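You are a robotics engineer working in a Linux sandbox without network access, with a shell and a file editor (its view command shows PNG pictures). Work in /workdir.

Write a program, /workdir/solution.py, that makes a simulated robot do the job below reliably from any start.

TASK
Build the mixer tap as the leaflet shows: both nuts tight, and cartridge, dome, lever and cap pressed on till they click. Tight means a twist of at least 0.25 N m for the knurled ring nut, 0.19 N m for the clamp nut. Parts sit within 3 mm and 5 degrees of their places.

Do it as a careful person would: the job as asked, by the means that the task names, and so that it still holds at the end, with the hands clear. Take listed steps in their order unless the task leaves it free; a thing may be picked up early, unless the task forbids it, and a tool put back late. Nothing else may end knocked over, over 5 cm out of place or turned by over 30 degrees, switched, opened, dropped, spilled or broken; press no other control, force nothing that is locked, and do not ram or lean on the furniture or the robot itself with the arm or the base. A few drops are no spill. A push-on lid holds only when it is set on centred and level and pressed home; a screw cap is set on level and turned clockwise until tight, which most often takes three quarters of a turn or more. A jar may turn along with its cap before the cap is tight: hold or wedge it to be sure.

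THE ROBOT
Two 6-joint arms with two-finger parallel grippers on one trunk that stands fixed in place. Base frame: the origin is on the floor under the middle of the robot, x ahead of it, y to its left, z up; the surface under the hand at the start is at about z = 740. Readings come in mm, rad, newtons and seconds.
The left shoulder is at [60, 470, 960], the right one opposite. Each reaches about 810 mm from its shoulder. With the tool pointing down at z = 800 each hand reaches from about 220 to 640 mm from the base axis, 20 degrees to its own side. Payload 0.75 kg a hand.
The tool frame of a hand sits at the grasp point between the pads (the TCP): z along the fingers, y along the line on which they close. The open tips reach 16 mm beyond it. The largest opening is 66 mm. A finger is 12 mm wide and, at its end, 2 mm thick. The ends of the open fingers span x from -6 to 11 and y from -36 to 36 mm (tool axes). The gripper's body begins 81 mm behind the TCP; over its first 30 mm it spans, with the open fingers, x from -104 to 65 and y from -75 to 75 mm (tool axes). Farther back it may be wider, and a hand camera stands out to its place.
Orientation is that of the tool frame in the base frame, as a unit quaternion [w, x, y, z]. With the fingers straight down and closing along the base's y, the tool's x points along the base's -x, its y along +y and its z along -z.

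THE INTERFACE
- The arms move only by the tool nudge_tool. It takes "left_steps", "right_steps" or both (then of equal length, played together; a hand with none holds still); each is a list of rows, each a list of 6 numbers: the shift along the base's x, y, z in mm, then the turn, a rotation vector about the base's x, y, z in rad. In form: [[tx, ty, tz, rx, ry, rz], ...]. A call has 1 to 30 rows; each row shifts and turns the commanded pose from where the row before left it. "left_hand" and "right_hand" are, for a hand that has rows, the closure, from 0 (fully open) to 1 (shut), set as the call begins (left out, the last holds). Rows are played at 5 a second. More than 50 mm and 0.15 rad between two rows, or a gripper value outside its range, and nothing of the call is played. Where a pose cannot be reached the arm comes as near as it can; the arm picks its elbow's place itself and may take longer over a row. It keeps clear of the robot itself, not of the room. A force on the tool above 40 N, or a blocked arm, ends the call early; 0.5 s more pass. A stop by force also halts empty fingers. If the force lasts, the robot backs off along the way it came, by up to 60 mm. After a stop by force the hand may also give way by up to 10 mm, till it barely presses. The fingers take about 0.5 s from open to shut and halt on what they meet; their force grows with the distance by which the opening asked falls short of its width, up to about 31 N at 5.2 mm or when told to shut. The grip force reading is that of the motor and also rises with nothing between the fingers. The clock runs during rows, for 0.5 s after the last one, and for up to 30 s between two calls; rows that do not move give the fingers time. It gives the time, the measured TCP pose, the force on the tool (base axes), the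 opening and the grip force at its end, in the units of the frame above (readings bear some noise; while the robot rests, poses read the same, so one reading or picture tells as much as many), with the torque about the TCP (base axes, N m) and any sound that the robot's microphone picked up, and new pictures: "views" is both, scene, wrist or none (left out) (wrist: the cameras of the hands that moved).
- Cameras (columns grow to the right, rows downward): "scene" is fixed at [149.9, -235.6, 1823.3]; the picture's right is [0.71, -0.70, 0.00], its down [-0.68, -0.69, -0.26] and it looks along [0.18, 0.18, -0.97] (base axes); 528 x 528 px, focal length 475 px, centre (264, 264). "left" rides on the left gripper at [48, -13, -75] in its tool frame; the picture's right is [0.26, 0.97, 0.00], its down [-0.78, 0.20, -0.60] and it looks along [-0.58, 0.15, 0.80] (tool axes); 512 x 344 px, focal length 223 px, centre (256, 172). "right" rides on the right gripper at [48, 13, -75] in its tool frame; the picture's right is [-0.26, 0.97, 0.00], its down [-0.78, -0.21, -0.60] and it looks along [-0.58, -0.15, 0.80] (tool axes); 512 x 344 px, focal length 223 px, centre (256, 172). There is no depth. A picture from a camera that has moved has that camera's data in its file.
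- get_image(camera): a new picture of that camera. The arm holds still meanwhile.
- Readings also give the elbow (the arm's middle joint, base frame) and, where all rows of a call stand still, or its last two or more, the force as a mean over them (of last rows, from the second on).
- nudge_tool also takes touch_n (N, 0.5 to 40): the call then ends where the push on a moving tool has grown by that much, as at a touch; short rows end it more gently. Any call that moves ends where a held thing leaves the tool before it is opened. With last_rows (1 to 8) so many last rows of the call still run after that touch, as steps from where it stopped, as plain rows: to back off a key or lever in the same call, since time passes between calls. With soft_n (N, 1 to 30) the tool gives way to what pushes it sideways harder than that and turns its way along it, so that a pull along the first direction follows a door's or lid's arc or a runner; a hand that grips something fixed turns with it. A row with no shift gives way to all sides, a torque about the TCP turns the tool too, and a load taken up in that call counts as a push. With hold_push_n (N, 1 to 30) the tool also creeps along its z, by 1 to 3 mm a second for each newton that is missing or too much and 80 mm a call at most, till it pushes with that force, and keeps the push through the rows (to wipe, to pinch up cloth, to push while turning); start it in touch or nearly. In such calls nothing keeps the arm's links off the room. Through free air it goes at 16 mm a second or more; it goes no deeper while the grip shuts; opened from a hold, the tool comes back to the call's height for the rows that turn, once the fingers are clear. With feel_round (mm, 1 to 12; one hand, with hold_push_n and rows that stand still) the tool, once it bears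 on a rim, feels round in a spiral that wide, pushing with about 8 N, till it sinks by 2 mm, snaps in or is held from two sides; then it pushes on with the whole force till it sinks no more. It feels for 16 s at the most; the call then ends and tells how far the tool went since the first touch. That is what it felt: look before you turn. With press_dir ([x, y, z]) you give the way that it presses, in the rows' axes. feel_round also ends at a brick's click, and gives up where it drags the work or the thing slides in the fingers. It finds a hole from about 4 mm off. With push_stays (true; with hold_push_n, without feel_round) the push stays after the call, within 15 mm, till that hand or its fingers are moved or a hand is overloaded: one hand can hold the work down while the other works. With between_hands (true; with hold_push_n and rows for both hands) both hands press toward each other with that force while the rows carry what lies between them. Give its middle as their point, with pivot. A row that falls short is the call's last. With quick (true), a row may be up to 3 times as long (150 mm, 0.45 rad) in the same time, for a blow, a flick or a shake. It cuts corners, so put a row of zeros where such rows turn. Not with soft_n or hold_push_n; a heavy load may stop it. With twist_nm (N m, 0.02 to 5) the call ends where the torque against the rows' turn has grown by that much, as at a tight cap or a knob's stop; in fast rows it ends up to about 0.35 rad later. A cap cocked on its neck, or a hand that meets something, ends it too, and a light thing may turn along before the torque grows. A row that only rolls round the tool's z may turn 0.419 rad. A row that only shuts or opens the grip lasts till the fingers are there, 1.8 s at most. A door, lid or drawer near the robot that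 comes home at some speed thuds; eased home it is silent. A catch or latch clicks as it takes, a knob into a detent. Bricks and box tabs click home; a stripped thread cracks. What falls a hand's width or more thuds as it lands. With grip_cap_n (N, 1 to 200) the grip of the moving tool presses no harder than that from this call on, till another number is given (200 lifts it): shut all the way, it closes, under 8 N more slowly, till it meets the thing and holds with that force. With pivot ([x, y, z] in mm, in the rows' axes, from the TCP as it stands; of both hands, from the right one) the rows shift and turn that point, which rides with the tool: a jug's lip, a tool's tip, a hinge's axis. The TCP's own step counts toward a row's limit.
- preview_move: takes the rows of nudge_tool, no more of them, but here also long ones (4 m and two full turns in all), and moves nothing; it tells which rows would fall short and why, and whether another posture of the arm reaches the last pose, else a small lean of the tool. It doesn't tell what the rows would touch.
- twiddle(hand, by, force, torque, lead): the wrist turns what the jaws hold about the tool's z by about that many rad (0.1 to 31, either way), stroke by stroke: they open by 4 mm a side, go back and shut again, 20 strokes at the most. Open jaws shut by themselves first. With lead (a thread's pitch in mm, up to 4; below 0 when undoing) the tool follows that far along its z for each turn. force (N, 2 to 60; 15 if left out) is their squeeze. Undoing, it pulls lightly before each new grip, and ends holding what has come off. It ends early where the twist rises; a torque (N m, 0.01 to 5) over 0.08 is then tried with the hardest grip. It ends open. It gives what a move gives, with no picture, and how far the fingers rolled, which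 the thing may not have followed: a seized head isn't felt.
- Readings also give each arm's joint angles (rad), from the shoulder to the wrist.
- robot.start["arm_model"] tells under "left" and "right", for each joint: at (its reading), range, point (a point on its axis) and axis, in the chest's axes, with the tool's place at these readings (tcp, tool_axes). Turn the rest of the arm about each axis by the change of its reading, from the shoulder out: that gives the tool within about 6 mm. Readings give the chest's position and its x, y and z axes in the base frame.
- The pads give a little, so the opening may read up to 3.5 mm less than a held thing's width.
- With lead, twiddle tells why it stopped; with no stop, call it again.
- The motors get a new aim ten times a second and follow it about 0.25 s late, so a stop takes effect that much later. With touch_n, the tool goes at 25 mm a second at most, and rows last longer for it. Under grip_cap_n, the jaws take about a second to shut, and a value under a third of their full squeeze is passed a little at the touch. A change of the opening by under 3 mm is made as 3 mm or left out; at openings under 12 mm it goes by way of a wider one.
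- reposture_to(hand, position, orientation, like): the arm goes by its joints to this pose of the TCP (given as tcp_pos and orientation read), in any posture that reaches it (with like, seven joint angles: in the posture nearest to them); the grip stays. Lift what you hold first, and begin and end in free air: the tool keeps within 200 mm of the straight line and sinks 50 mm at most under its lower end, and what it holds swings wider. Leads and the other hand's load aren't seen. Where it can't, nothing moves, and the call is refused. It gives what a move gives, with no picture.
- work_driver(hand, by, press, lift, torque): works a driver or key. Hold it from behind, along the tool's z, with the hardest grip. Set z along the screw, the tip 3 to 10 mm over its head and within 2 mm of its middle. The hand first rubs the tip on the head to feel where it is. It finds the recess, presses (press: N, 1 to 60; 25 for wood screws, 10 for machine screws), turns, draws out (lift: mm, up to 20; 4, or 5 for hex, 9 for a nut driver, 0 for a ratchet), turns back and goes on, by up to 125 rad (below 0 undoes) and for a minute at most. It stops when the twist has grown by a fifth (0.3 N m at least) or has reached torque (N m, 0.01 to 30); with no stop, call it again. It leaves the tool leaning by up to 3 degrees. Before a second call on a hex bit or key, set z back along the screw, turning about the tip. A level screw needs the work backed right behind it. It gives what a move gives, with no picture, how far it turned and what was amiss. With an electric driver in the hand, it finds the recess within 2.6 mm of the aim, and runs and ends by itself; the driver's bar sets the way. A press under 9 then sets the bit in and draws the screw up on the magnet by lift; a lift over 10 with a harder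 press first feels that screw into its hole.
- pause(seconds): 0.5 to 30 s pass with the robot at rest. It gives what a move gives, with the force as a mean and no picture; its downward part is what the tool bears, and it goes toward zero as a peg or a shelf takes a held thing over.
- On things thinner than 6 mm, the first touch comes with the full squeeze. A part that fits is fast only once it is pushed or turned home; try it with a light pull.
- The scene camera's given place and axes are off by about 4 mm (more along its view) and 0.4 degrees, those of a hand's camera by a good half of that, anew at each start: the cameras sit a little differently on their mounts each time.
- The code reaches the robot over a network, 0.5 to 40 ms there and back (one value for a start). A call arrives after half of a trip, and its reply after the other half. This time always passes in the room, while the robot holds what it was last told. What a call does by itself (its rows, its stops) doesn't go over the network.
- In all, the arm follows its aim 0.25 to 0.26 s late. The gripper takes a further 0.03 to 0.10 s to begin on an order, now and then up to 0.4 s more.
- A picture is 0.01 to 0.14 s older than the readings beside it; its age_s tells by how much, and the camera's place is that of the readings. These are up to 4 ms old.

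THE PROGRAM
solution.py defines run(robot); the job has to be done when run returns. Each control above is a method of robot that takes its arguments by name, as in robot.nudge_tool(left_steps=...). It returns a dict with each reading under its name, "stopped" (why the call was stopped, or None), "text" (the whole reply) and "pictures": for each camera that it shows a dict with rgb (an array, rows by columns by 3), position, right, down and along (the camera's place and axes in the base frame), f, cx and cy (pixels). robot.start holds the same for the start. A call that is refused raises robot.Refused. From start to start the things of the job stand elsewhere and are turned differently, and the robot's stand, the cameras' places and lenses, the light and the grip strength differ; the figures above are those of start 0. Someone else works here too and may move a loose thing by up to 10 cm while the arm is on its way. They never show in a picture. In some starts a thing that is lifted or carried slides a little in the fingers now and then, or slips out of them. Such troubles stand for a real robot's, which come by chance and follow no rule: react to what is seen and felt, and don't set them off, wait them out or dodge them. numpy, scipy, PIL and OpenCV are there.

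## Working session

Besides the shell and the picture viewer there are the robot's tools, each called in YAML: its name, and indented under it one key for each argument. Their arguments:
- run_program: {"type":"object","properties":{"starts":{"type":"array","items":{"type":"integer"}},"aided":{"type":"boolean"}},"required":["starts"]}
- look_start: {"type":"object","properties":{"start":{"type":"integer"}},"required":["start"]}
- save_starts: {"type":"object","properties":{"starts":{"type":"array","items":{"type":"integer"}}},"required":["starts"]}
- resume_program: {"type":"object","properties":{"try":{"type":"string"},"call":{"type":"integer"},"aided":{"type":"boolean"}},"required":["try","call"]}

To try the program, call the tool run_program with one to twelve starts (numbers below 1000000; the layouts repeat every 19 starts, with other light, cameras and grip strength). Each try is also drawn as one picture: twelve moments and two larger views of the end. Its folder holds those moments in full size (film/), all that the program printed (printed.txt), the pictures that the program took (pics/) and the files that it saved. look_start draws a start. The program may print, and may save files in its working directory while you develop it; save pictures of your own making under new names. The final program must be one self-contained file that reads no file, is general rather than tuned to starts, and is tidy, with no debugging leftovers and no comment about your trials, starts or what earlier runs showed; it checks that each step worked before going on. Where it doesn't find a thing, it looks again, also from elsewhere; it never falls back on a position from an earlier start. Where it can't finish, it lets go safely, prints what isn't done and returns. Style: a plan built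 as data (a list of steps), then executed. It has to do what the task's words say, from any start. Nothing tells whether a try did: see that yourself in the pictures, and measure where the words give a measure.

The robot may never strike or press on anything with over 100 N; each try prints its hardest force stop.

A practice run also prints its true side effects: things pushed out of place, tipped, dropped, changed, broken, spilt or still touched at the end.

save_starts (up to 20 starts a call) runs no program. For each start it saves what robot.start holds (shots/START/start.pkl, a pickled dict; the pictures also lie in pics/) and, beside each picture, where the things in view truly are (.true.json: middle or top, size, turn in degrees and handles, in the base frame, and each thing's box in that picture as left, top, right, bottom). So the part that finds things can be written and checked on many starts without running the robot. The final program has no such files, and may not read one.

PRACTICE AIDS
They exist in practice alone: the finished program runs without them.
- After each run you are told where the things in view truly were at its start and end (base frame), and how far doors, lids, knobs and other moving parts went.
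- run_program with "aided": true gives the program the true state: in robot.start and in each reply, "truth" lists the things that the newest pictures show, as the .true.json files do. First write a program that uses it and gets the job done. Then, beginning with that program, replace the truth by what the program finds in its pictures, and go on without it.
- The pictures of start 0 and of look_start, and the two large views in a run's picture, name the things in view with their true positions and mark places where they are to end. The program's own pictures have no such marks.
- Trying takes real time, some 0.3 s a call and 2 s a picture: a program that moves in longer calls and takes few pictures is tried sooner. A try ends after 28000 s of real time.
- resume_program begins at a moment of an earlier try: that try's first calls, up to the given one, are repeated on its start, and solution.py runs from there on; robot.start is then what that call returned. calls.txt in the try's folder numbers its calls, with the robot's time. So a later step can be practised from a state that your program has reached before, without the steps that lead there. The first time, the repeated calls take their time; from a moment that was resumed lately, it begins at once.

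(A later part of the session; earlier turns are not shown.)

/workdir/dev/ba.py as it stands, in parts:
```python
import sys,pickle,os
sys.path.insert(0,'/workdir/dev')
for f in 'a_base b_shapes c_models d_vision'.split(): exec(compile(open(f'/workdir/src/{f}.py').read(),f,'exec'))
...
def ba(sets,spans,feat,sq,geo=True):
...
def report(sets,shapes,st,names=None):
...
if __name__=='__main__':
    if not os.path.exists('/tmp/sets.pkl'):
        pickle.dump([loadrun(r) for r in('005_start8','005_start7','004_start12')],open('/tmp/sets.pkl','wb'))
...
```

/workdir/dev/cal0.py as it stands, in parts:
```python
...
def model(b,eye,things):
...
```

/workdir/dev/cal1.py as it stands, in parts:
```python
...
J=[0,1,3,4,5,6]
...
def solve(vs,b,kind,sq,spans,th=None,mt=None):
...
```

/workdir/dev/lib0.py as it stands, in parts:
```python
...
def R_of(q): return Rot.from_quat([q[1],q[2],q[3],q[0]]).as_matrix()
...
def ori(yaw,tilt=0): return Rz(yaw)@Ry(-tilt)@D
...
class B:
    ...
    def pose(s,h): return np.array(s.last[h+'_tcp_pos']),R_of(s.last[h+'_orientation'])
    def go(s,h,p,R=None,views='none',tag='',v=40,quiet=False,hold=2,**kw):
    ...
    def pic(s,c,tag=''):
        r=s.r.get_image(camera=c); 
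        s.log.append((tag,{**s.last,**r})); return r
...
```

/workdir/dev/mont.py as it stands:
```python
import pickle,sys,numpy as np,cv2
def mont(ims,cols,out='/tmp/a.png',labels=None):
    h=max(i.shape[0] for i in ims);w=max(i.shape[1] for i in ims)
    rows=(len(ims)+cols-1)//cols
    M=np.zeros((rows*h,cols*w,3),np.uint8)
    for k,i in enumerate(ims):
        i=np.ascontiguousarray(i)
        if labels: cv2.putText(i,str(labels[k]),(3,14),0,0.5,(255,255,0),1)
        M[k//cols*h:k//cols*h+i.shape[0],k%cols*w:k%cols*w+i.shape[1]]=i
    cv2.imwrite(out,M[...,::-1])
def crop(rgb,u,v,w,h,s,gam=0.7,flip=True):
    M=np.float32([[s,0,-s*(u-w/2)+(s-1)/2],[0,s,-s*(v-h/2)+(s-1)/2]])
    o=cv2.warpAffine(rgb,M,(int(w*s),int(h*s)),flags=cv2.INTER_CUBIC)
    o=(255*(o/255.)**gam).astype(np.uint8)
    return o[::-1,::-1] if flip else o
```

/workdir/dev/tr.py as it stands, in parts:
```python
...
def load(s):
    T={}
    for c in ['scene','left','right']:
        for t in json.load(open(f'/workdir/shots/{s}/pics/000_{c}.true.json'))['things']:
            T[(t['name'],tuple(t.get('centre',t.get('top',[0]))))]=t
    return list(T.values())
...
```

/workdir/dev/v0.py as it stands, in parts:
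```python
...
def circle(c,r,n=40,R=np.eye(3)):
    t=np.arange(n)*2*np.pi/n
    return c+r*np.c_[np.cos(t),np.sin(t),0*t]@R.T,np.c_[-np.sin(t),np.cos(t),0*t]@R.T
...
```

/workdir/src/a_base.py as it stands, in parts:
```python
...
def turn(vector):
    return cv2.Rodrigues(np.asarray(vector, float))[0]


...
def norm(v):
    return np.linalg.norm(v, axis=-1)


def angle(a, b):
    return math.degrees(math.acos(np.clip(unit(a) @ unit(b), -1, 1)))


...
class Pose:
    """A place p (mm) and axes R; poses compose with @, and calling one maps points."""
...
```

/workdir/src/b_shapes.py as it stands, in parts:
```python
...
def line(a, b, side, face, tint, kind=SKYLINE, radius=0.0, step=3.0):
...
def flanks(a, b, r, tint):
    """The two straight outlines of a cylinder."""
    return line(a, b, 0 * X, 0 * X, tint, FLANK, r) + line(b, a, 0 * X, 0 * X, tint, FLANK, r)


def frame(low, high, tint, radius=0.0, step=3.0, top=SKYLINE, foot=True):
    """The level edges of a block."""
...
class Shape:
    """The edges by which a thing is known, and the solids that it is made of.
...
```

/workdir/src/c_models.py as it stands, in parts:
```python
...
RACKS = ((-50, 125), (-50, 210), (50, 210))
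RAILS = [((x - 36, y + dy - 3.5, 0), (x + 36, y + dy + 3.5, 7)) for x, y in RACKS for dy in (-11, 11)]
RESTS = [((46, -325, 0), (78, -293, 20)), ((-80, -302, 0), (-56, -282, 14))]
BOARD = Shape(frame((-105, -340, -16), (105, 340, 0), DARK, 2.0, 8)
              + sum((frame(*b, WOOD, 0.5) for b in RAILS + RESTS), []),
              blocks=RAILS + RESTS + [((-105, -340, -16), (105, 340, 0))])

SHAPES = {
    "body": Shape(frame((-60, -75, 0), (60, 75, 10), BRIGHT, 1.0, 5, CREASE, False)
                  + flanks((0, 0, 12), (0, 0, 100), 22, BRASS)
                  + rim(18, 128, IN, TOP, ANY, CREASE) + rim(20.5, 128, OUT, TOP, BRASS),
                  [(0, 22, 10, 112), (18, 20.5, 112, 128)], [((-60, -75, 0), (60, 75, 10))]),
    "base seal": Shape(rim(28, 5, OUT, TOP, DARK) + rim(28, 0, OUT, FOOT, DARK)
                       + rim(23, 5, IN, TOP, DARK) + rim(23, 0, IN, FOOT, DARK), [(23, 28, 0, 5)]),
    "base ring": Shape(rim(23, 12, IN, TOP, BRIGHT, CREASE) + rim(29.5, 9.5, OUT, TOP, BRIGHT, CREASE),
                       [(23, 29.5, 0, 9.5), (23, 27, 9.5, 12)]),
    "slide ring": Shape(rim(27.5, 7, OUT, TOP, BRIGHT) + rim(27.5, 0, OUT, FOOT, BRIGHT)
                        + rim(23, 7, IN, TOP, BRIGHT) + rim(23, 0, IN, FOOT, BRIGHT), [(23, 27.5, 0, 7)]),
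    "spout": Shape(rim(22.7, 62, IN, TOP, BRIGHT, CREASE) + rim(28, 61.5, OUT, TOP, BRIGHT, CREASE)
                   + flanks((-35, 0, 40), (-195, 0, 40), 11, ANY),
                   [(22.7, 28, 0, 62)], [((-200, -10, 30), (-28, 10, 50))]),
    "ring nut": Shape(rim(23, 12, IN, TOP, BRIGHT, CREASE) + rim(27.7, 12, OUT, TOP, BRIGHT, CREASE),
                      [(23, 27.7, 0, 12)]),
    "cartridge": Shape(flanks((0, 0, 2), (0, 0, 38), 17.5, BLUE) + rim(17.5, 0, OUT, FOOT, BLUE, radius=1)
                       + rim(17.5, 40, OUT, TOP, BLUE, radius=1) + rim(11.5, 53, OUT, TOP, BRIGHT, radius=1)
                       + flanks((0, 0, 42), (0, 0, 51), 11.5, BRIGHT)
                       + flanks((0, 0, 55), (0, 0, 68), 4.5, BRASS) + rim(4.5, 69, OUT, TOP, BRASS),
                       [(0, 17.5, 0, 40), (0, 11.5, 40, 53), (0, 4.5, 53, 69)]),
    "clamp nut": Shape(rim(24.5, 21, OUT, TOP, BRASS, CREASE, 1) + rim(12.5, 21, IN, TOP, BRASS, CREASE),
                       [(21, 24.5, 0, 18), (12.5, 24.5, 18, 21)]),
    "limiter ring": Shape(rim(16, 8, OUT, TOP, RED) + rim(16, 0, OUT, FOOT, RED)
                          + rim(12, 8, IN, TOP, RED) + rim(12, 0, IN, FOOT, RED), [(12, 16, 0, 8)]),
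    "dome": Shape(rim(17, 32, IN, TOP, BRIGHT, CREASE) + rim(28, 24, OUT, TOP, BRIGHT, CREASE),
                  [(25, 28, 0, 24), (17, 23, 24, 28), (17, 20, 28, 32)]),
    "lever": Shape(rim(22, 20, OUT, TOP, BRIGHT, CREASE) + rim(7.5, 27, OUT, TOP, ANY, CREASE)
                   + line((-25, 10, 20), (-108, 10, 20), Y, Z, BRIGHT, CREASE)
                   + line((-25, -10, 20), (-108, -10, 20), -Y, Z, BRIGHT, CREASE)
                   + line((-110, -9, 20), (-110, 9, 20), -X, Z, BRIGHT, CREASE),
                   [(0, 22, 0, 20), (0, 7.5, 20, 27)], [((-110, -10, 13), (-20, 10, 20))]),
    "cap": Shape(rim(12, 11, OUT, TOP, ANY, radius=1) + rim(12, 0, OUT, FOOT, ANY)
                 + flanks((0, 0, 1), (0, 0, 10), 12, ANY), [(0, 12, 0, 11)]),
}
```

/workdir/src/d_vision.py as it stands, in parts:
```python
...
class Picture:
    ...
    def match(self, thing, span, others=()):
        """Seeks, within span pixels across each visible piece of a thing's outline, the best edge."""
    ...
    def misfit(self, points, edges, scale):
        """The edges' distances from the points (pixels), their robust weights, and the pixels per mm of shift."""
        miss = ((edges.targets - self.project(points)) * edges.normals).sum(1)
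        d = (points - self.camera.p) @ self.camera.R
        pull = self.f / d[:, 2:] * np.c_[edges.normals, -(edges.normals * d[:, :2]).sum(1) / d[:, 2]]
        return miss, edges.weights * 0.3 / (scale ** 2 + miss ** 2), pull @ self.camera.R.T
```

View /tmp/a.png

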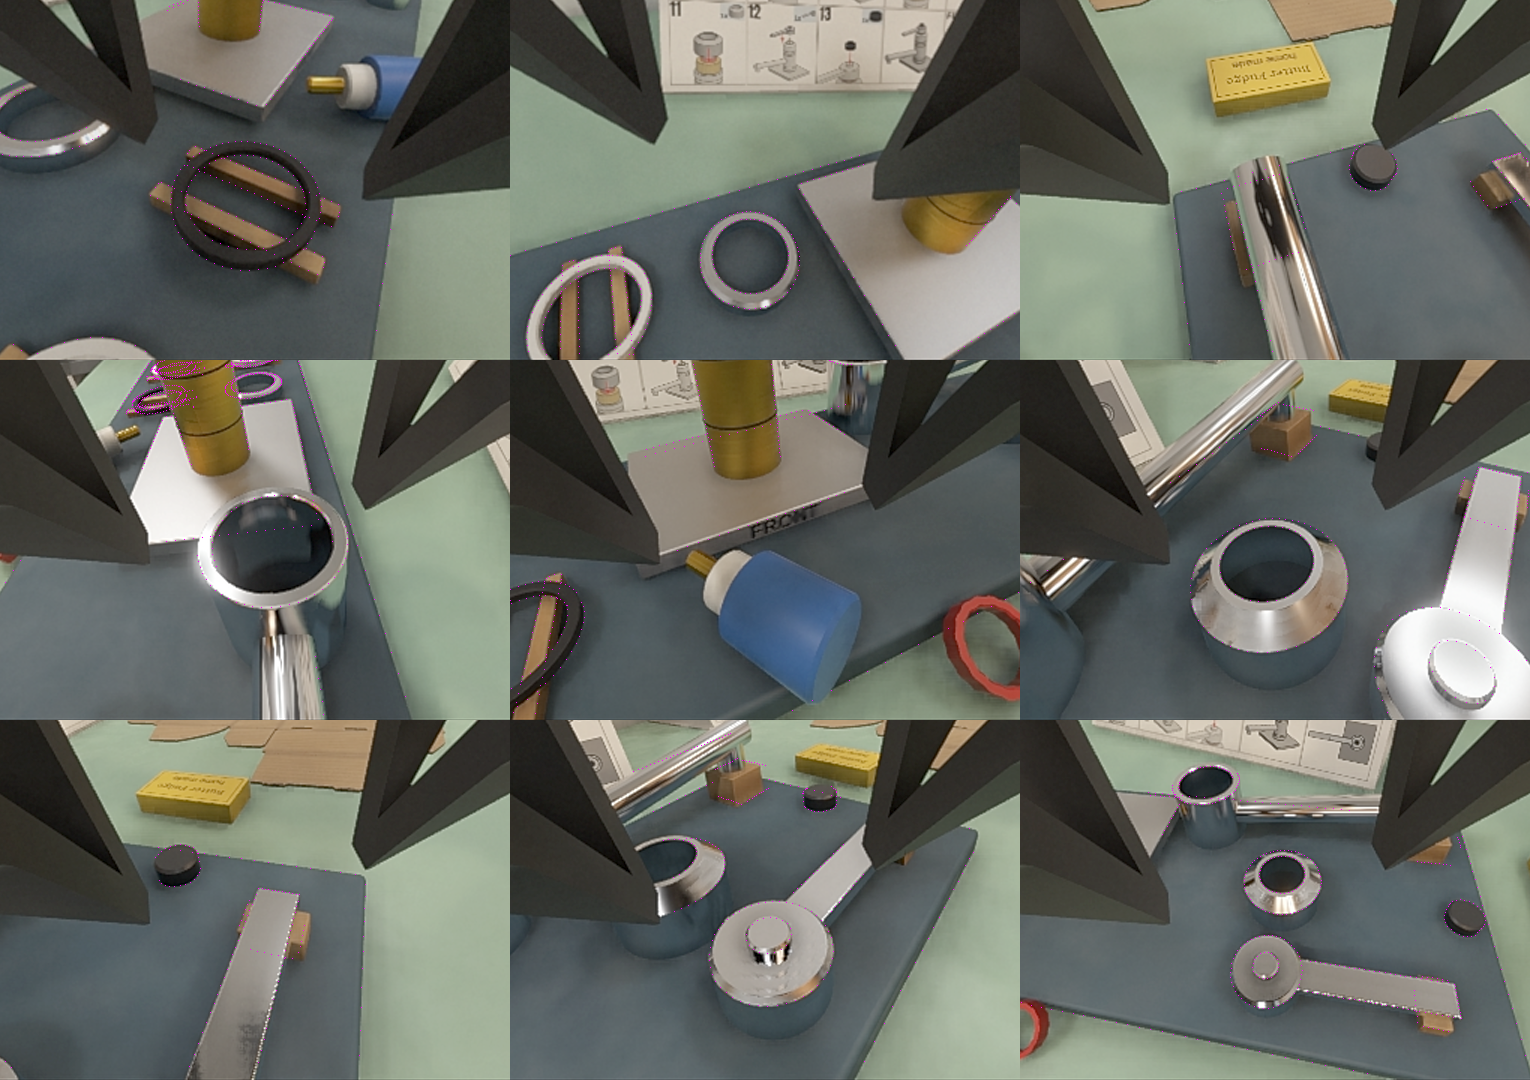

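```bash
cd /workdir/src; python3 - <<'E'
s=open('c_models.py').read()
s=s.replace("((x - 36, y + dy - 3.5, 0), (x + 36, y + dy + 3.5, 7)) for x, y in RACKS for dy in (-11, 11)","((x - 34, y + dy - 3.5, 0), (x + 34, y + dy + 3.5, 7)) for x, y in RACKS for dy in (-12, 12)")
s=s.replace("[((46, -325, 0), (78, -293, 20)), ((-80, -302, 0), (-56, -282, 14))]","[((46, -325, 0), (78, -293, 21)), ((-81, -301, 0), (-55, -283, 14))]")
s=s.replace("DARK, 2.0, 8)","DARK, 2.5, 8)")
a=s.index('SHAPES = {')
s=s[:a]+'''SHAPES = {
    "body": Shape(frame((-60, -75, 0), (60, 75, 14), BRIGHT, 1.0, 5, CREASE, False)
                  + flanks((0, 0, 16), (0, 0, 100), 22, BRASS)
                  + rim(17.7, 127.6, IN, TOP, ANY, CREASE) + rim(20.2, 127.6, OUT, TOP, BRASS),
                  [(0, 22, 14, 112), (17.7, 20.2, 112, 128)], [((-60, -75, 0), (60, 75, 14))]),
    "base seal": Shape(rim(28, 5, OUT, TOP, DARK, radius=0.8) + rim(28, 0, OUT, FOOT, DARK, radius=0.8)
                       + rim(23, 5, IN, TOP, DARK, radius=1.2) + rim(23, 0, IN, FOOT, DARK, radius=1.2), [(23, 28, 0, 5)]),
    "base ring": Shape(rim(22.7, 12, IN, TOP, BRIGHT, CREASE) + rim(29.5, 10, OUT, TOP, BRIGHT, CREASE),
                       [(22.7, 29.5, 0, 10), (22.7, 27, 10, 12)]),
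    "slide ring": Shape(rim(27.5, 7, OUT, TOP, BRIGHT) + rim(27.4, 0.2, OUT, FOOT, BRIGHT)
                        + rim(23, 6.7, IN, TOP, BRIGHT) + rim(23.1, 0.8, IN, FOOT, BRIGHT), [(23, 27.5, 0, 7)]),
    "spout": Shape(rim(22.6, 55.5, IN, TOP, BRIGHT, CREASE) + rim(28, 55.7, OUT, TOP, BRIGHT, CREASE)
                   + flanks((-35, 0, 31), (-90, 0, 38), 10, ANY) + flanks((-90, 0, 38), (-140, 0, 44), 10, ANY) + flanks((-140, 0, 44), (-195, 0, 51), 10, ANY),
                   [(22.6, 28, 0, 56)], [((-200, -9, 40), (-115, 9, 56)), ((-115, -9, 27), (-28, 9, 44))]),
    "ring nut": Shape(rim(23, 11.7, IN, TOP, BRIGHT, CREASE) + rim(27.9, 11.7, OUT, TOP, BRIGHT, CREASE),
                      [(23, 27.9, 0, 12)]),
    "cartridge": Shape(flanks((0, 0, 2), (0, 0, 36), 17.5, BLUE) + rim(17.5, 0.5, OUT, FOOT, BLUE, radius=1)
                       + rim(17.5, 38, OUT, TOP, BLUE, radius=1) + rim(12, 50.5, OUT, TOP, BRIGHT, radius=1)
                       + flanks((0, 0, 40), (0, 0, 49), 12, BRIGHT)
                       + flanks((0, 0, 53), (0, 0, 67), 4.4, BRASS) + rim(4.4, 68.5, OUT, TOP, BRASS),
                       [(0, 17.5, 0, 38), (0, 12, 38, 50.5), (0, 4.4, 50.5, 69)]),
    "clamp nut": Shape(rim(24.7, 20.3, OUT, TOP, BRASS, CREASE, 1) + rim(12.3, 21, IN, TOP, BRASS, CREASE),
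                       [(21, 24.5, 0, 18), (12.3, 24.5, 18, 21)]),
    "limiter ring": Shape(rim(16, 8, OUT, TOP, RED) + rim(15.7, 0, OUT, FOOT, RED)
                          + rim(12.3, 8, IN, TOP, RED) + rim(12.7, 0.6, IN, FOOT, RED), [(12.4, 16, 0, 8)]),
    "dome": Shape(rim(16.4, 32, IN, TOP, BRIGHT, CREASE) + rim(28, 24.8, OUT, TOP, BRIGHT, CREASE),
                  [(25, 28, 0, 25), (16.4, 23, 25, 28), (16.4, 20, 28, 32)]),
    "lever": Shape(rim(21.9, 19.5, OUT, TOP, BRIGHT, CREASE) + rim(7.8, 25.7, OUT, TOP, ANY, CREASE)
                   + line((-25, 9, 19.6), (-108, 9, 19.6), Y, Z, BRIGHT, CREASE)
                   + line((-25, -9, 19.6), (-108, -9, 19.6), -Y, Z, BRIGHT, CREASE)
                   + line((-110, -8, 19.6), (-110, 8, 19.6), -X, Z, BRIGHT, CREASE),
                   [(0, 22, 0, 20), (0, 7.8, 20, 27)], [((-110, -9, 14), (-20, 9, 20))]),
    "cap": Shape(rim(12.1, 10.2, OUT, TOP, ANY, radius=1) + rim(12, 0, OUT, FOOT, ANY)
                 + flanks((0, 0, 1), (0, 0, 9), 12, ANY), [(0, 12, 0, 10.5)]),
}
'''
open('c_models.py','w').write(s)
E
cd ../dev; export OMP_NUM_THREADS=1 OPENBLAS_NUM_THREADS=1; cat > /tmp/o.py <<'E'
import sys; sys.path.insert(0,'/workdir/dev')
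import ba as B
from ba import *
import __main__; __main__.Thing=B.Thing
sets=pickle.load(open('/tmp/sets.pkl','rb'))
for T,_ in sets:
    for t in T: t.shape=BOARD if t.name=='board' else SHAPES[t.name]
shapes,st=ba(sets,(8,6,5,4,4,3,3,2,2,2),feat,np.full(6,.15)); report(sets,shapes,st,['body','spout','cartridge','cap','base seal','lever'])
shapes,st=ba(sets,(2,2,2),feat,np.full(6,.3)); report(sets,shapes,st,['x'])
np.set_printoptions(precision=2)
for T,arms in sets:
    for a in arms:
        E=np.array([v.e for v in a['vs']]); Fr=np.array([v.fr for v in a['vs']]); Ta=np.array([v.tau for v in a['vs']])
        print('corr fr',np.array([np.corrcoef(E[:,i],Fr[:,i])[0,1] for i in range(6)]),'fr sd',Fr.std(0),'tau',Ta.mean(0),Ta.std(0))
pickle.dump(sets,open('/tmp/sets2.pkl','wb'))
E
python3 /tmp/o.py
```

```text
body y=-75.0 z13.4(0.1,0.1 91%)|y=75.4 z13.2(0.1,0.1 93%)|x=-59.9 z12.7(0.1,0.1 94%)|x=60.0 z13.6(0.1,0.2 90%)|flank r21.82 z58.0(0.1,1.5 56%)|flank r21.85 z58.0(0.1,1.5 64%)|rim r17.43 z127.04(0.1,0.1 64%)|rim r20.27 z127.24(0.1,0.1 72%)
base seal rim r28.07 z4.52(0.0,0.1 79%)|rim r28.06 z-0.21(0.0,0.1 86%)|rim r22.84 z4.21(0.1,0.2 56%)|rim r22.85 z0.06(0.1,0.1 83%)
spout rim r22.51 z55.18(0.0,0.1 60%)|rim r28.02 z55.44(0.0,0.1 64%)|flank r8.49 z35.7(1.0,1.1 33%)|flank r10.78 z31.9(0.2,0.3 83%)|flank r8.34 z43.5(0.2,0.3 36%)|flank r10.72 z38.8(0.2,0.3 77%)|flank r8.46 z49.9(0.2,0.4 50%)|flank r10.30 z46.2(0.3,0.3 71%)
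cartridge flank r17.51 z19.0(0.1,1.5 78%)|flank r17.63 z19.0(0.1,1.5 71%)|rim r17.38 z0.73(0.1,0.2 96%)|rim r17.50 z36.36(0.1,0.4 84%)|rim r12.05 z49.52(0.1,0.2 93%)|flank r12.10 z44.5(0.1,1.5 79%)|flank r12.11 z44.5(0.1,1.5 92%)|flank r4.39 z60.0(0.1,1.5 66%)|flank r4.37 z60.0(0.1,1.5 74%)|rim r4.33 z67.99(0.2,0.3 71%)
lever rim r21.87 z19.35(0.0,0.1 55%)|rim r7.78 z25.28(0.0,0.2 52%)|y=9.0 z19.3(0.1,0.2 62%)|y=-9.1 z19.5(0.1,0.2 79%)|x=-110.2 z19.3(0.1,0.2 74%)
cap rim r12.20 z9.49(0.1,0.2 72%)|rim r11.88 z-0.18(0.1,0.3 85%)|flank r11.94 z5.0(0.1,1.5 67%)|flank r12.12 z5.0(0.1,1.5 82%)
005_start8left [ 0.15 -0.38  0.55  0.76 -2.65 -0.19 -0.04  0.3   0.35 -0.11 -0.03] [-0.24 -0.03 -0.01  0.   -1.4  -1.08] e [0.07 0.08 0.11 0.04 0.05 0.08] inl0.86
005_start8right [ 0.    0.98 -0.81 -0.97  2.    4.48 -0.02 -0.11 -0.65 -0.52  0.02] [ 0.1  -0.11 -0.02  0.27  0.81 -1.61] e [0.12 0.07 0.09 0.07 0.07 0.08] inl0.81
005_start7left [-0.66  0.06 -0.1   1.61  0.3   1.56  0.   -0.01 -0.09  0.01  0.  ] [ 0.05  0.02 -0.03  1.49 -1.59  3.41] e [0.03 0.03 0.03 0.03 0.03 0.04] inl0.88
005_start7right [ 0.02  0.55 -0.65 -0.2   1.02  0.91 -0.02 -0.01 -0.   -0.17  0.02] [0.25 0.16 0.1  2.99 2.3  3.37] e [0.04 0.04 0.04 0.06 0.05 0.04] inl0.78
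004_start12left [-1.34 -0.02  0.04  2.29  0.79  3.87 -0.03  0.13 -0.33 -0.2  -0.01] [ 0.21 -0.15 -0.25  3.98  0.35 -6.53] e [0.07 0.04 0.07 0.06 0.05 0.03] inl0.89
004_start12right [-0.49 -2.03  1.59  2.53 -1.96 -1.4   0.18 -0.14  1.08  0.48 -0.  ] [ 0.    0.11  0.11  0.23 -0.16  0.32] e [0.16 0.08 0.07 0.16 0.09 0.08] inl0.61
005_start8left [ 0.18 -0.21  0.64  0.76 -2.81 -0.15 -0.06  0.3   0.07  0.01 -0.02] [-0.21 -0.01 -0.01  0.2  -1.16 -1.53] e [0.09 0.11 0.19 0.06 0.09 0.13] inl0.86
005_start8right [-0.02  0.97 -0.72 -0.95  1.99  4.42 -0.   -0.16 -0.41 -0.49  0.01] [ 0.04 -0.09 -0.01  0.26  1.04 -1.96] e [0.16 0.1  0.18 0.09 0.13 0.15] inl0.81
005_start7left [-0.67  0.08 -0.13  1.62  0.29  1.54  0.   -0.   -0.01  0.03  0.  ] [ 0.03  0.01 -0.03  1.42 -1.45  3.36] e [0.03 0.04 0.06 0.05 0.05 0.06] inl0.88
005_start7right [-0.01  0.47 -0.52 -0.13  1.06  0.84 -0.   -0.06  0.05 -0.24  0.01] [0.26 0.13 0.08 2.91 2.26 3.4 ] e [0.05 0.06 0.07 0.08 0.09 0.08] inl0.79
004_start12left [-1.38 -0.04 -0.02  2.3   0.79  3.8  -0.02  0.15 -0.3  -0.44 -0.01] [ 0.21 -0.19 -0.27  3.84  0.73 -6.84] e [0.11 0.08 0.14 0.1  0.1  0.07] inl0.89
004_start12right [-0.54 -1.94  1.38  2.58 -1.92 -1.42  0.16 -0.08  0.89  0.47 -0.  ] [ 0.02  0.1   0.06  0.28 -0.36  0.47] e [0.19 0.09 0.12 0.17 0.12 0.15] inl0.61
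corr fr [ 0.05 -0.11 -0.07 -0.12  0.14  0.47] fr sd [0.1  0.28 0.18 0.09 0.17 0.03] tau [ 0.    7.92  3.48 -0.04  0.16  0.  ] [0.   1.09 0.36 0.18 0.14 0.  ]
corr fr [-0.02  0.12  0.    0.21 -0.31 -0.47] fr sd [0.12 0.35 0.44 0.1  0.5  0.05] tau [0.   6.47 3.13 0.01 0.07 0.  ] [0.   1.15 0.41 0.19 0.14 0.  ]
corr fr [-0.13 -0.06  0.15 -0.36 -0.26 -0.03] fr sd [0.13 0.23 0.13 0.07 0.09 0.04] tau [ 0.    7.7   3.43 -0.03  0.16  0.  ] [0.   1.28 0.37 0.17 0.12 0.  ]
corr fr [ 0.34  0.19  0.17  0.03 -0.2  -0.24] fr sd [0.14 0.44 0.46 0.11 0.57 0.05] tau [ 0.    6.4   3.11 -0.02  0.04  0.  ] [0.   1.13 0.46 0.19 0.2  0.  ]
corr fr [ 0.03 -0.26 -0.15  0.15  0.23 -0.13] fr sd [0.31 1.19 2.39 0.14 1.5  0.03] tau [0.   6.86 3.63 0.07 0.13 0.  ] [0.   1.19 0.19 0.2  0.15 0.  ]
corr fr [ 0.05 -0.63  0.49 -0.43 -0.13  0.35] fr sd [0.18 0.89 2.   0.11 1.   0.04] tau [ 0.    4.83  3.53 -0.05  0.14  0.  ] [0.   1.09 0.28 0.16 0.19 0.  ]
```

```bash
cd /workdir/dev; export OMP_NUM_THREADS=1 OPENBLAS_NUM_THREADS=1; cat > /tmp/o.py <<'E'
import sys; sys.path.insert(0,'/workdir/dev')
import ba as B
from ba import *
import __main__; __main__.Thing=B.Thing
sets=pickle.load(open('/tmp/sets2.pkl','rb'))
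d2r=np.pi/180
def tw(v,axis,pt): return np.r_[np.cross(axis,v.pos-pt),axis]*d2r
for T,arms in sets:
  for a in arms:
    D=[]
    for v in a['vs']:
        Hh=np.zeros((6,6));g=np.zeros(6)
        for t in T:
            e=v.pic.match(t,2,T)
            if len(e.rows)<4: continue
            r,w,pull=v.pic.misfit(e.points,e,.4); J=-np.c_[pull,np.cross(e.points-v.pos,pull)]; Hh+=J.T@(J*w[:,None]); g+=J.T@(w*r)
        Jq=np.stack([tw(v,v.A[i],v.P[i]) for i in range(6)],1)
        base=np.c_[Jq,np.r_[v.R,np.zeros((3,3))],np.r_[np.zeros((3,3)),v.R*d2r]]
        cur=Jq@(v.e+np.r_[0,v.tau[1:]*a['th'][6:11]]) 
        C=np.linalg.inv(Hh+np.diag([1e-2]*3+[1e2]*3)); y=cur+C@g
        tr=lambda u:np.r_[u/norm(u),0,0,0]
        F={'t':(Jq[:,1:]*v.tau[1:],[.3,.5,1,1,1]),'s':(Jq[:,3:5]*np.tanh(v.tau[3:5]/.03),[.5,.5]),'g':(Jq*v.q[cal1.J],[.5]*6),
           'f':(Jq*np.tanh(v.fr/[.1,.2,.2,.05,.05,.02]),[.2]*6),'F':(Jq*v.fr,[.5]*6),'b':(np.c_[np.eye(6)[:,:3],tw(v,X,v.P[1]),tw(v,Y,v.P[1])],[2,2,2,.5,.5]),
           'l':(np.c_[tr(v.P[2]-v.P[1]),tr(v.P[4]-v.P[2]),tr(v.A[1]),tr(v.A[4])],[2]*4),'c':(np.c_[Jq*np.cos(v.q[cal1.J]),Jq*np.sin(v.q[cal1.J])],[.5]*12),
           'a':(np.c_[tw(v,np.cross(v.A[0],v.A[1]),v.P[1]),tw(v,v.A[3],v.P[2]),tw(v,np.cross(v.A[2],v.A[3]),v.P[2]),tw(v,np.cross(v.A[4],v.A[3]),v.P[4]),tw(v,np.cross(v.A[4],v.A[5]),v.P[4])],[.5]*5)}
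        D.append((y,C,Jq,base,F))
    o=a['name'][4:]
    for ks in('','t','s','g','f','F','b','l','c','a'):
        best=None
        for sq in(.01,.02,.04,.08,.16,.3):
            sg=np.concatenate([[2]*6,[2]*3,[.2]*3]+[D[0][4][k][1] for k in ks]); Hh=np.diag(1/sg**2); g=0; ll=-np.log(sg).sum()
            for y,C,Jq,base,F in D:
                A=np.hstack([base]+[F[k][0] for k in ks]); S=C*2+Jq@Jq.T*sq**2; Si=np.linalg.inv(S); Hh+=A.T@Si@A; g=g+A.T@Si@y; ll-=.5*(y@Si@y+np.linalg.slogdet(S)[1])
            x=np.linalg.solve(Hh,g); ll+=.5*(g@x-np.linalg.slogdet(Hh)[1])
            if best is None or ll>best[0]: best=(ll,sq,x[12:])
        if ks=='': l0=best[0]
        o+=' %s:%+d/%.2f'%(ks,best[0]-l0,best[1])
        if best[0]-l0>12: o+=str(best[2])
    print(o)
E
python3 /tmp/o.py
```

```text
start8left :+0/0.08 t:+1/0.08 s:-4/0.08 g:+12/0.08[ 0.25 -0.19 -0.42  0.    0.06  0.14] f:-3/0.08 F:+0/0.08 b:+136/0.01[-5.72  0.29  0.04 -0.03 -0.21] l:+25/0.04[-1.27 -1.44 -1.58 -0.12] c:+11/0.04 a:-3/0.08
start8right :+0/0.08 t:+10/0.08 s:+3/0.08 g:+60/0.04[-0.49 -0.2   0.22  0.4   0.15 -0.04] f:+2/0.08 F:+1/0.08 b:+178/0.01[ 5.25  0.87  0.09 -0.08 -0.04] l:+30/0.08[1.84 1.71 1.64 0.18] c:+60/0.04[ 0.04 -0.65 -0.32 -0.03 -0.2  -0.   -0.55 -0.47  0.44  0.36  0.13 -0.1 ] a:+0/0.08
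start7left :+0/0.02 t:-9/0.02 s:-6/0.02 g:-11/0.02 f:-9/0.02 F:-8/0.02 b:+14/0.01[ 1.36  0.55 -0.16 -0.   -0.04] l:+3/0.01 c:-16/0.02 a:-3/0.02
start7right :+0/0.04 t:-2/0.04 s:-5/0.04 g:-5/0.04 f:-8/0.04 F:-8/0.04 b:+83/0.01[ 1.31  0.22 -0.91 -0.01  0.54] l:+13/0.04[-0.02  0.87 -0.79 -0.52] c:-10/0.04 a:+9/0.04
start12left :+0/0.04 t:+4/0.04 s:+0/0.04 g:+12/0.04[-0.31 -0.12  0.11  0.12  0.11 -0.05] f:-10/0.04 F:-12/0.04 b:+112/0.01[ 5.68  2.07  0.13 -0.19 -0.13] l:+9/0.04 c:+10/0.04 a:+12/0.04[-0.17  0.    0.55 -0.58  0.22]
start12right :+0/0.16 t:+12/0.16[ 0.19 -0.15  1.07  0.41 -0.  ] s:-3/0.16 g:+34/0.08[ 0.83  1.3   0.07 -0.76 -0.03  0.07] f:+0/0.16 F:+3/0.16 b:+173/0.01[-8.45 -2.94 -1.42  0.19  0.61] l:+5/0.16 c:+33/0.08[-0.27  0.33 -0.02  0.37 -0.05  0.13  0.85  1.33 -0.12 -0.71 -0.21  0.09] a:+0/0.16
```

```bash
cd /workdir
cat > src/e_kin.py <<'E'


# ---------------------------------------------------------------- kinematics

class Linkage:
    """An arm as its motors see it. Angles: azimuth, upper arm from upright, elbow, forearm roll, wrist pitch, roll."""

    REAL = [0, 1, 3, 4, 5, 6]

    def __init__(self, model, chest):
        points, axes = np.array(model["point"]), np.array(model["axis"])
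        self.shoulder = points[1] + chest
        self.upper, self.fore, self.hand = (norm(b - a) for a, b in
                                            ((points[1], points[3]), (points[3], points[5]), (points[5], model["tcp"])))
        mirror = np.sign(axes[0, 2])
        self.signs = np.array([mirror, 1, 1, mirror, 1, mirror])
        crank = math.radians(angle(Z, points[3] - points[1])) - model["at"][1]
        self.zeros = np.array([0, crank, -crank, 0, 0, 0])
        self.limits = np.sort([self.angles(side) for side in np.array(model["range"]).T], axis=0)

    def angles(self, readings):
        return np.array(readings)[self.REAL] * self.signs + self.zeros

    def chain(self, q):
        """Each joint's axis and a point on it, and the tool's pose."""
        R, p, axes, points = np.eye(3), self.shoulder, [], []
        for axis, value, length in zip((Z, Y, Y, Z, Y, Z), q, (0, self.upper, self.fore, 0, self.hand, 0)):
            axes.append(R @ axis)
            points.append(p)
            R = R @ turn(axis * value)
            p = p + R[:, 2] * length
        return np.array(axes), np.array(points), Pose(p, R)

    def stretch(self, pose):
        """How far the wrist is from the shoulder, short of the arm's full length (mm, below 0 out of reach)."""
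        return self.upper + self.fore - norm(pose.p - self.hand * pose.z - self.shoulder)

    def solve(self, pose):
        """The angles for a pose, with the elbow up and the wrist not flipped."""
        x, y, z = pose.p - self.hand * pose.z - self.shoulder
        d = min(math.hypot(x, y, z), self.upper + self.fore - 1e-3)
        azimuth, lean = math.atan2(y, x), math.atan2(math.hypot(x, y), z)
        at_shoulder, at_wrist = (math.acos(np.clip((a * a + d * d - b * b) / (2 * a * d), -1, 1))
                                 for a, b in ((self.upper, self.fore), (self.fore, self.upper)))
        M = (turn(Z * azimuth) @ turn(Y * (lean + at_wrist))).T @ pose.R
        return np.array([azimuth, lean - at_shoulder, at_shoulder + at_wrist, math.atan2(M[1, 2], M[0, 2]),
                         math.acos(np.clip(M[2, 2], -1, 1)), math.atan2(M[2, 1], -M[2, 0])])

    def jacobian(self, q):
        axes, points, tool = self.chain(q)
        return np.c_[np.cross(axes, tool.p - points), axes].T
E
cat > dev/src.py <<'E'
import glob
def load(g,upto='z'):
    for f in sorted(glob.glob('/workdir/src/[a-z]_*.py')):
        if f.split('/')[-1][0]<=upto: exec(compile(open(f).read(),f,'exec'),g)
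E
cat > solution.py <<'E'
import sys; sys.path.insert(0,'/workdir/dev')
from lib0 import *
def run(robot):
    b=B(robot); rng=np.random.default_rng(0); h='right'; D_=[]
    b.go('left',[250,450,1050],D,quiet=True)
    for base,R in (([420,-150,950],ori(40,0)),([350,-350,850],ori(-20,20))):
        base=np.array(base,float)
        b.go(h,base+[0,0,40],R,quiet=True)
        seq=[np.zeros(3)]*3
        for ax in range(3):
            for s in (1,2,3,4,5,6,7,8,7,6,5,4,3,2,1,0,-1,-2,-3,-4): seq.append(np.eye(3)[ax]*s)
        for k in range(25): seq.append(rng.normal(size=3)*6)
        for d in seq:
            r=b.go(h,base+d,R,quiet=True,hold=1 if len(D_)%2 else 1); D_.append((base+d,R,r))
        for k in range(8):
            r=robot.pause(seconds=1); D_.append((base+d,R,r))
    pickle.dump((robot.start['arm_model'],D_),open('d.pkl','wb'))
E
```

```text
(no output)
```

run_program:
  starts: [12]

```text
start 12: the program ran to its end; ended at 195 s after 195 calls; force stops 0; side effects: none; picture: runs/006_start12/film.png
truly, at the start (base frame, mm): base seal middle [366.0, 26.0, 765.0], turned -90.0 degrees; base ring middle [466.0, 26.0, 762.0], turned -90.0 degrees; slide ring middle [366.0, 111.0, 766.0], turned -90.0 degrees; swivel spout middle [478.0, -300.0, 787.0], turned 0.0 degrees; slide ring middle [466.0, 111.0, 766.0], turned -90.0 degrees; limiter ring middle [322.0, -157.0, 760.0], turned 12.0 degrees; knurled ring nut middle [381.0, 223.0, 762.0], turned 35.0 degrees; tap cartridge middle [324.0, -92.0, 773.0], turned 84.0 degrees; clamp nut middle [499.0, 184.0, 766.0], turned 157.0 degrees; dome cover middle [411.0, -289.0, 772.0], turned -90.0 degrees; mixer lever middle [348.0, -333.0, 769.0], turned 0.0 degrees; lever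 cap middle [411.0, -369.0, 761.0], turned -90.0 degrees; tap body middle [441.0, -99.0, 820.0], turned -90.0 degrees; tap parts board middle [416.0, -99.0, 760.0], turned -90.0 degrees; leaflet middle [670.0, -122.0, 873.0], turned -84.0 degrees; fudge box middle [446.0, -512.0, 749.0], turned -3.0 degrees
truly, at the end (base frame, mm): base seal middle [366.0, 26.0, 765.0], turned -90.0 degrees; base ring middle [466.0, 26.0, 762.0], turned -90.0 degrees; slide ring middle [366.0, 111.0, 766.0], turned -90.0 degrees; swivel spout middle [478.0, -300.0, 787.0], turned 0.0 degrees; slide ring middle [466.0, 111.0, 766.0], turned -90.0 degrees; knurled ring nut middle [381.0, 223.0, 762.0], turned 35.0 degrees; tap cartridge middle [324.0, -92.0, 773.0], turned 84.0 degrees; clamp nut middle [499.0, 184.0, 766.0], turned 157.0 degrees; dome cover middle [411.0, -289.0, 772.0], turned -90.0 degrees; mixer lever middle [348.0, -333.0, 769.0], turned 0.0 degrees; lever cap middle [411.0, -369.0, 761.0], turned -90.0 degrees; fudge box middle [446.0, -512.0, 749.0], turned -3.0 degrees; brown mailer left inner wall middle [358.0, -583.0, 741.0], turned to 0.0 degrees (shut 90.0, open 0.0); tap body middle [441.0, -99.0, 820.0], turned -90.0 degrees; tap parts board middle [416.0, -99.0, 760.0], turned -90.0 degrees; brown mailer left wall top middle [358.0, -617.0, 741.0], turned to 0.0 degrees (shut 90.0, open 0.0)
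truly, parts that move: brown mailer left inner wall turns from 90 (shut) to 0 (open) degrees: 0 at the start, 0 to 0 on the way, 0 at the end; brown mailer left wall top turns from 90 (shut) to 0 (open) degrees: 0 at the start, 0 to 0 on the way, 0 at the end
```

```bash
cd /workdir/dev; cat > plot.py <<'E'
import numpy as np,cv2
def plot(series,w=760,h=200,title='',xy=False):
    im=np.full((h,w,3),255,np.uint8); S=[np.asarray(s,float) for s in series]
    if not xy: S=[np.c_[np.arange(len(s)),s] for s in S]
    A=np.concatenate(S); lo,hi=A.min(0),A.max(0); hi=np.maximum(hi,lo+1e-6)
    f=lambda s:np.c_[5+(s[:,0]-lo[0])/(hi[0]-lo[0])*(w-10),h-5-(s[:,1]-lo[1])/(hi[1]-lo[1])*(h-10)].astype(np.int32)
    cv2.polylines(im,[f(np.array([[lo[0],0],[hi[0],0]]))],0,(200,200,200))
    for s,c in zip(S,((220,0,0),(0,0,220),(0,150,0),(0,0,0))):
        cv2.polylines(im,[f(s)],0,c)
        for p in f(s): cv2.circle(im,tuple(p),2,c,-1)
    cv2.putText(im,'%s [%.2f..%.2f] x[%.2f..%.2f]'%(title,lo[1],hi[1],lo[0],hi[0]),(5,14),0,.45,(0,0,0)); return im
E
cat > /tmp/o.py <<'E'
import sys,pickle,glob; sys.path.insert(0,'/workdir/dev')
import src; src.load(globals(),'e')
from plot import plot; from mont import mont; from lib0 import R_of
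np.set_printoptions(precision=3,suppress=True,linewidth=200)
am,D=pickle.load(open(sorted(glob.glob('/workdir/runs/*/d.pkl'))[-1],'rb'))
for h in HANDS:
    L=Linkage(am[h],np.array([0,0,960.])); print(L.upper,L.fore,L.hand,L.zeros,L.chain(L.angles(am[h]['at']))[2].p-am[h]['tcp'],np.abs(L.chain(L.angles(am[h]['at']))[2].R-np.array(am[h]['tool_axes']).T).max())
print(L.limits)
qc=np.array([L.solve(Pose(p,R)) for p,R,r in D]); qm=np.array([L.angles(r['right_joint angles']) for p,R,r in D])
qs=np.array([L.solve(Pose(r['right_tcp_pos'],R_of(r['right_orientation']))) for p,R,r in D]); print('ik-read',(qs-qm).mean(0),(qs-qm).std(0))
tau=np.array([L.jacobian(q).T@np.r_[np.array(r['right_wrist_force'])/1000,r['right_torque']] for q,(p,R,r) in zip(qm,D)])
ims=[];n=len(D)//2
for j in (0,1,2,4):
    ims.append(plot([np.degrees(qc[:n,j]-qc[0,j]),np.degrees(qm[:n,j]-qc[0,j])],1000,220,'q%d cmd/meas'%j))
    ims.append(plot([np.c_[np.degrees(qc-qm)[s,j],tau[s,j]] for s in(slice(0,n),slice(n,None))],500,220,'tau vs lag',True))
ims=[np.hstack(ims[i:i+2]) for i in range(0,8,2)]
mont(ims,1)
E
python3 /tmp/o.py
```

```text
305.8750561912494 299.9688483826279 199.82825125592228 [ 0.     0.196 -0.196  0.     0.     0.   ] [ -0.117   0.032 959.956] 0.0008176891113627904
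305.86294316245636 300.05319528376964 199.72546157162836 [ 0.     0.196 -0.196  0.     0.     0.   ] [ -0.022   0.05  960.042] 0.0008295773984351874
[[-3.054 -1.619 -0.161 -3.054 -1.833 -3.054]
 [ 3.054  1.418  2.911  3.054  2.199  3.054]]
ik-read [ 0.    -0.     0.001 -0.001 -0.001  0.002] [0.001 0.001 0.001 0.002 0.001 0.002]
```

View /tmp/a.png

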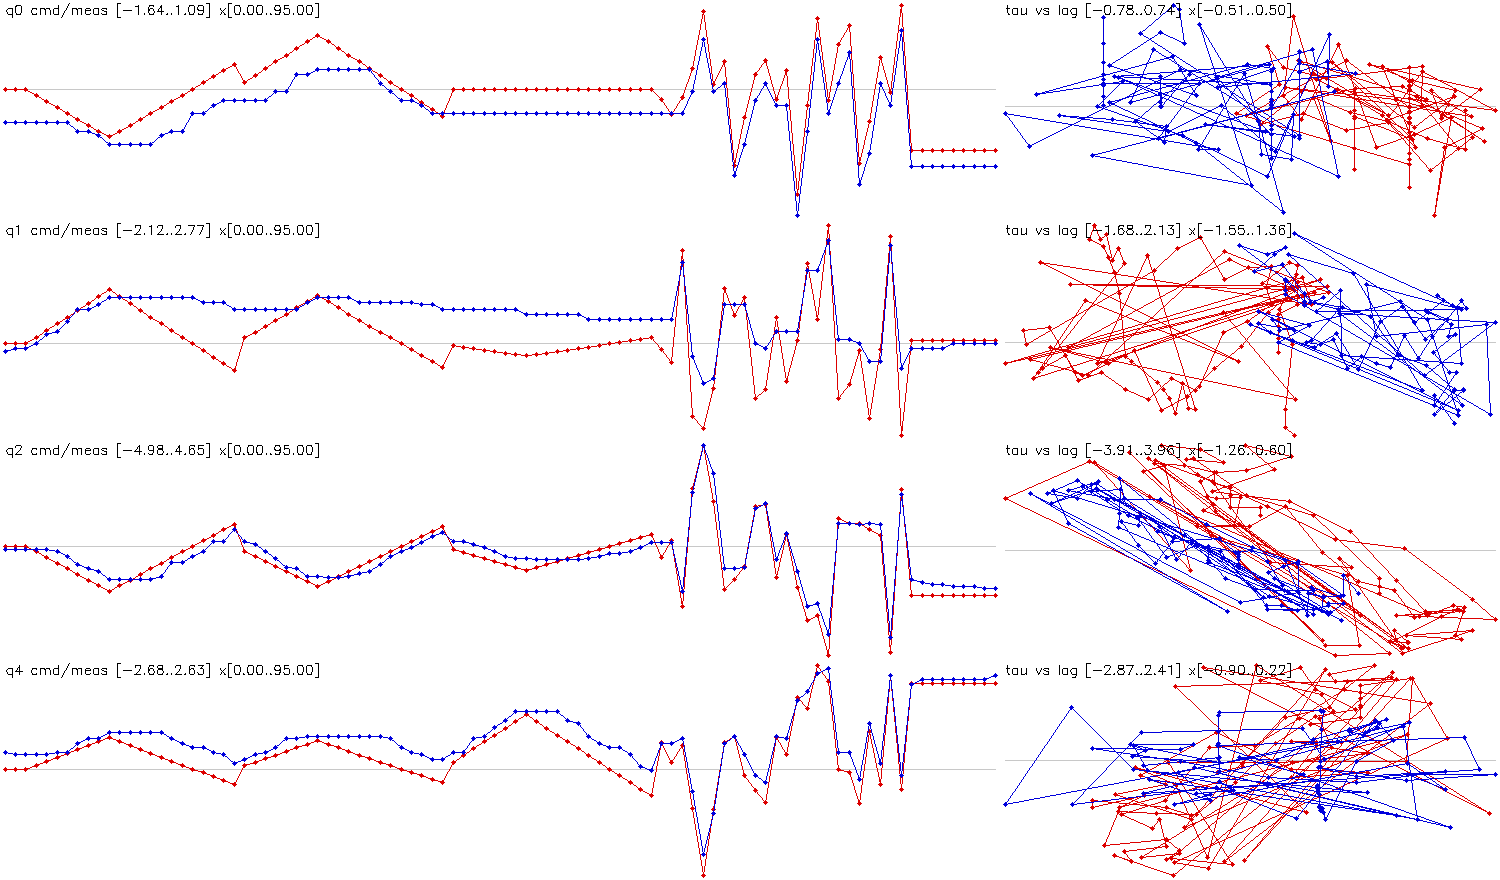

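```bash
cd /workdir/dev; cat >> /tmp/o.py <<'E'
ims=[]
for j in range(6):
    ims.append(np.hstack([plot([np.c_[np.degrees(qs[s,j]-qs[s,j].mean()),np.degrees(qc-qs)[s,j]]],500,170,'q%d lag vs pos'%j,True) for s in(slice(0,63),slice(n,n+63),slice(63,n))]))
mont(ims,1)
print(np.array([r['right_tcp_pos'] for p,R,r in D[n-9:n]]).T, np.array([r['right_tcp_pos'] for p,R,r in D[3:14]]).T)
dq=np.diff(np.degrees(qs),axis=0); lag=np.degrees(qc-qs)[1:]
for s in(slice(0,n-9),slice(n+1,-9)):
  for j in range(6):
    u,d=dq[s,j]>.15,dq[s,j]<-.15
    print(j,'up %.2f+-%.2f dn %.2f+-%.2f'%(lag[s,j][u].mean(),lag[s,j][u].std(),lag[s,j][d].mean(),lag[s,j][d].std()),end=' | ')
  print()
E
python3 /tmp/o.py | tail -8
```

```text
ik-read [ 0.    -0.     0.001 -0.001 -0.001  0.002] [0.001 0.001 0.001 0.002 0.001 0.002]
[[ 424.3  424.5  424.6  424.7  424.8  424.8  424.9  425.   425. ]
 [-155.9 -155.7 -155.6 -155.5 -155.4 -155.4 -155.3 -155.2 -155.2]
 [ 959.2  959.4  959.5  959.6  959.6  959.7  959.7  959.7  959.7]] [[ 420.7  420.7  420.7  421.3  422.3  423.2  424.2  425.4  425.5  425.5  425.4]
 [-151.8 -151.9 -151.9 -151.1 -151.  -150.7 -151.4 -151.2 -151.2 -151.2 -151.2]
 [ 950.5  949.5  948.4  948.2  947.7  948.4  947.9  948.7  948.6  948.6  948.5]]
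0 up 0.34+-0.06 dn 0.20+-0.09 | 1 up 0.24+-0.11 dn -1.29+-0.11 | 2 up 0.21+-0.15 dn -0.63+-0.25 | 3 up -0.64+-0.00 dn nan+-nan | 4 up -0.04+-0.18 dn -0.42+-0.15 | 5 up 0.48+-0.08 dn 0.11+-0.09 | 
0 up 0.03+-0.09 dn -0.24+-0.11 | 1 up 1.13+-0.15 dn 0.19+-0.21 | 2 up -0.20+-0.18 dn -0.98+-0.11 | 3 up 0.17+-0.13 dn -0.02+-0.23 | 4 up 0.01+-0.12 dn -0.48+-0.22 | 5 up 0.24+-0.24 dn -0.03+-0.20 | /tmp/o.py:27: RuntimeWarning: Mean of empty slice.
  print(j,'up %.2f+-%.2f dn %.2f+-%.2f'%(lag[s,j][u].mean(),lag[s,j][u].std(),lag[s,j][d].mean(),lag[s,j][d].std()),end=' | ')
numpy/_core/_methods.py:144: RuntimeWarning: invalid value encountered in scalar divide
  ret = ret.dtype.type(ret / rcount)
numpy/_core/_methods.py:222: RuntimeWarning: Degrees of freedom <= 0 for slice
  ret = _var(a, axis=axis, dtype=dtype, out=out, ddof=ddof,
numpy/_core/_methods.py:180: RuntimeWarning: invalid value encountered in divide
  arrmean = um.true_divide(arrmean, div, out=arrmean,
numpy/_core/_methods.py:214: RuntimeWarning: invalid value encountered in scalar divide
  ret = ret.dtype.type(ret / rcount)
```

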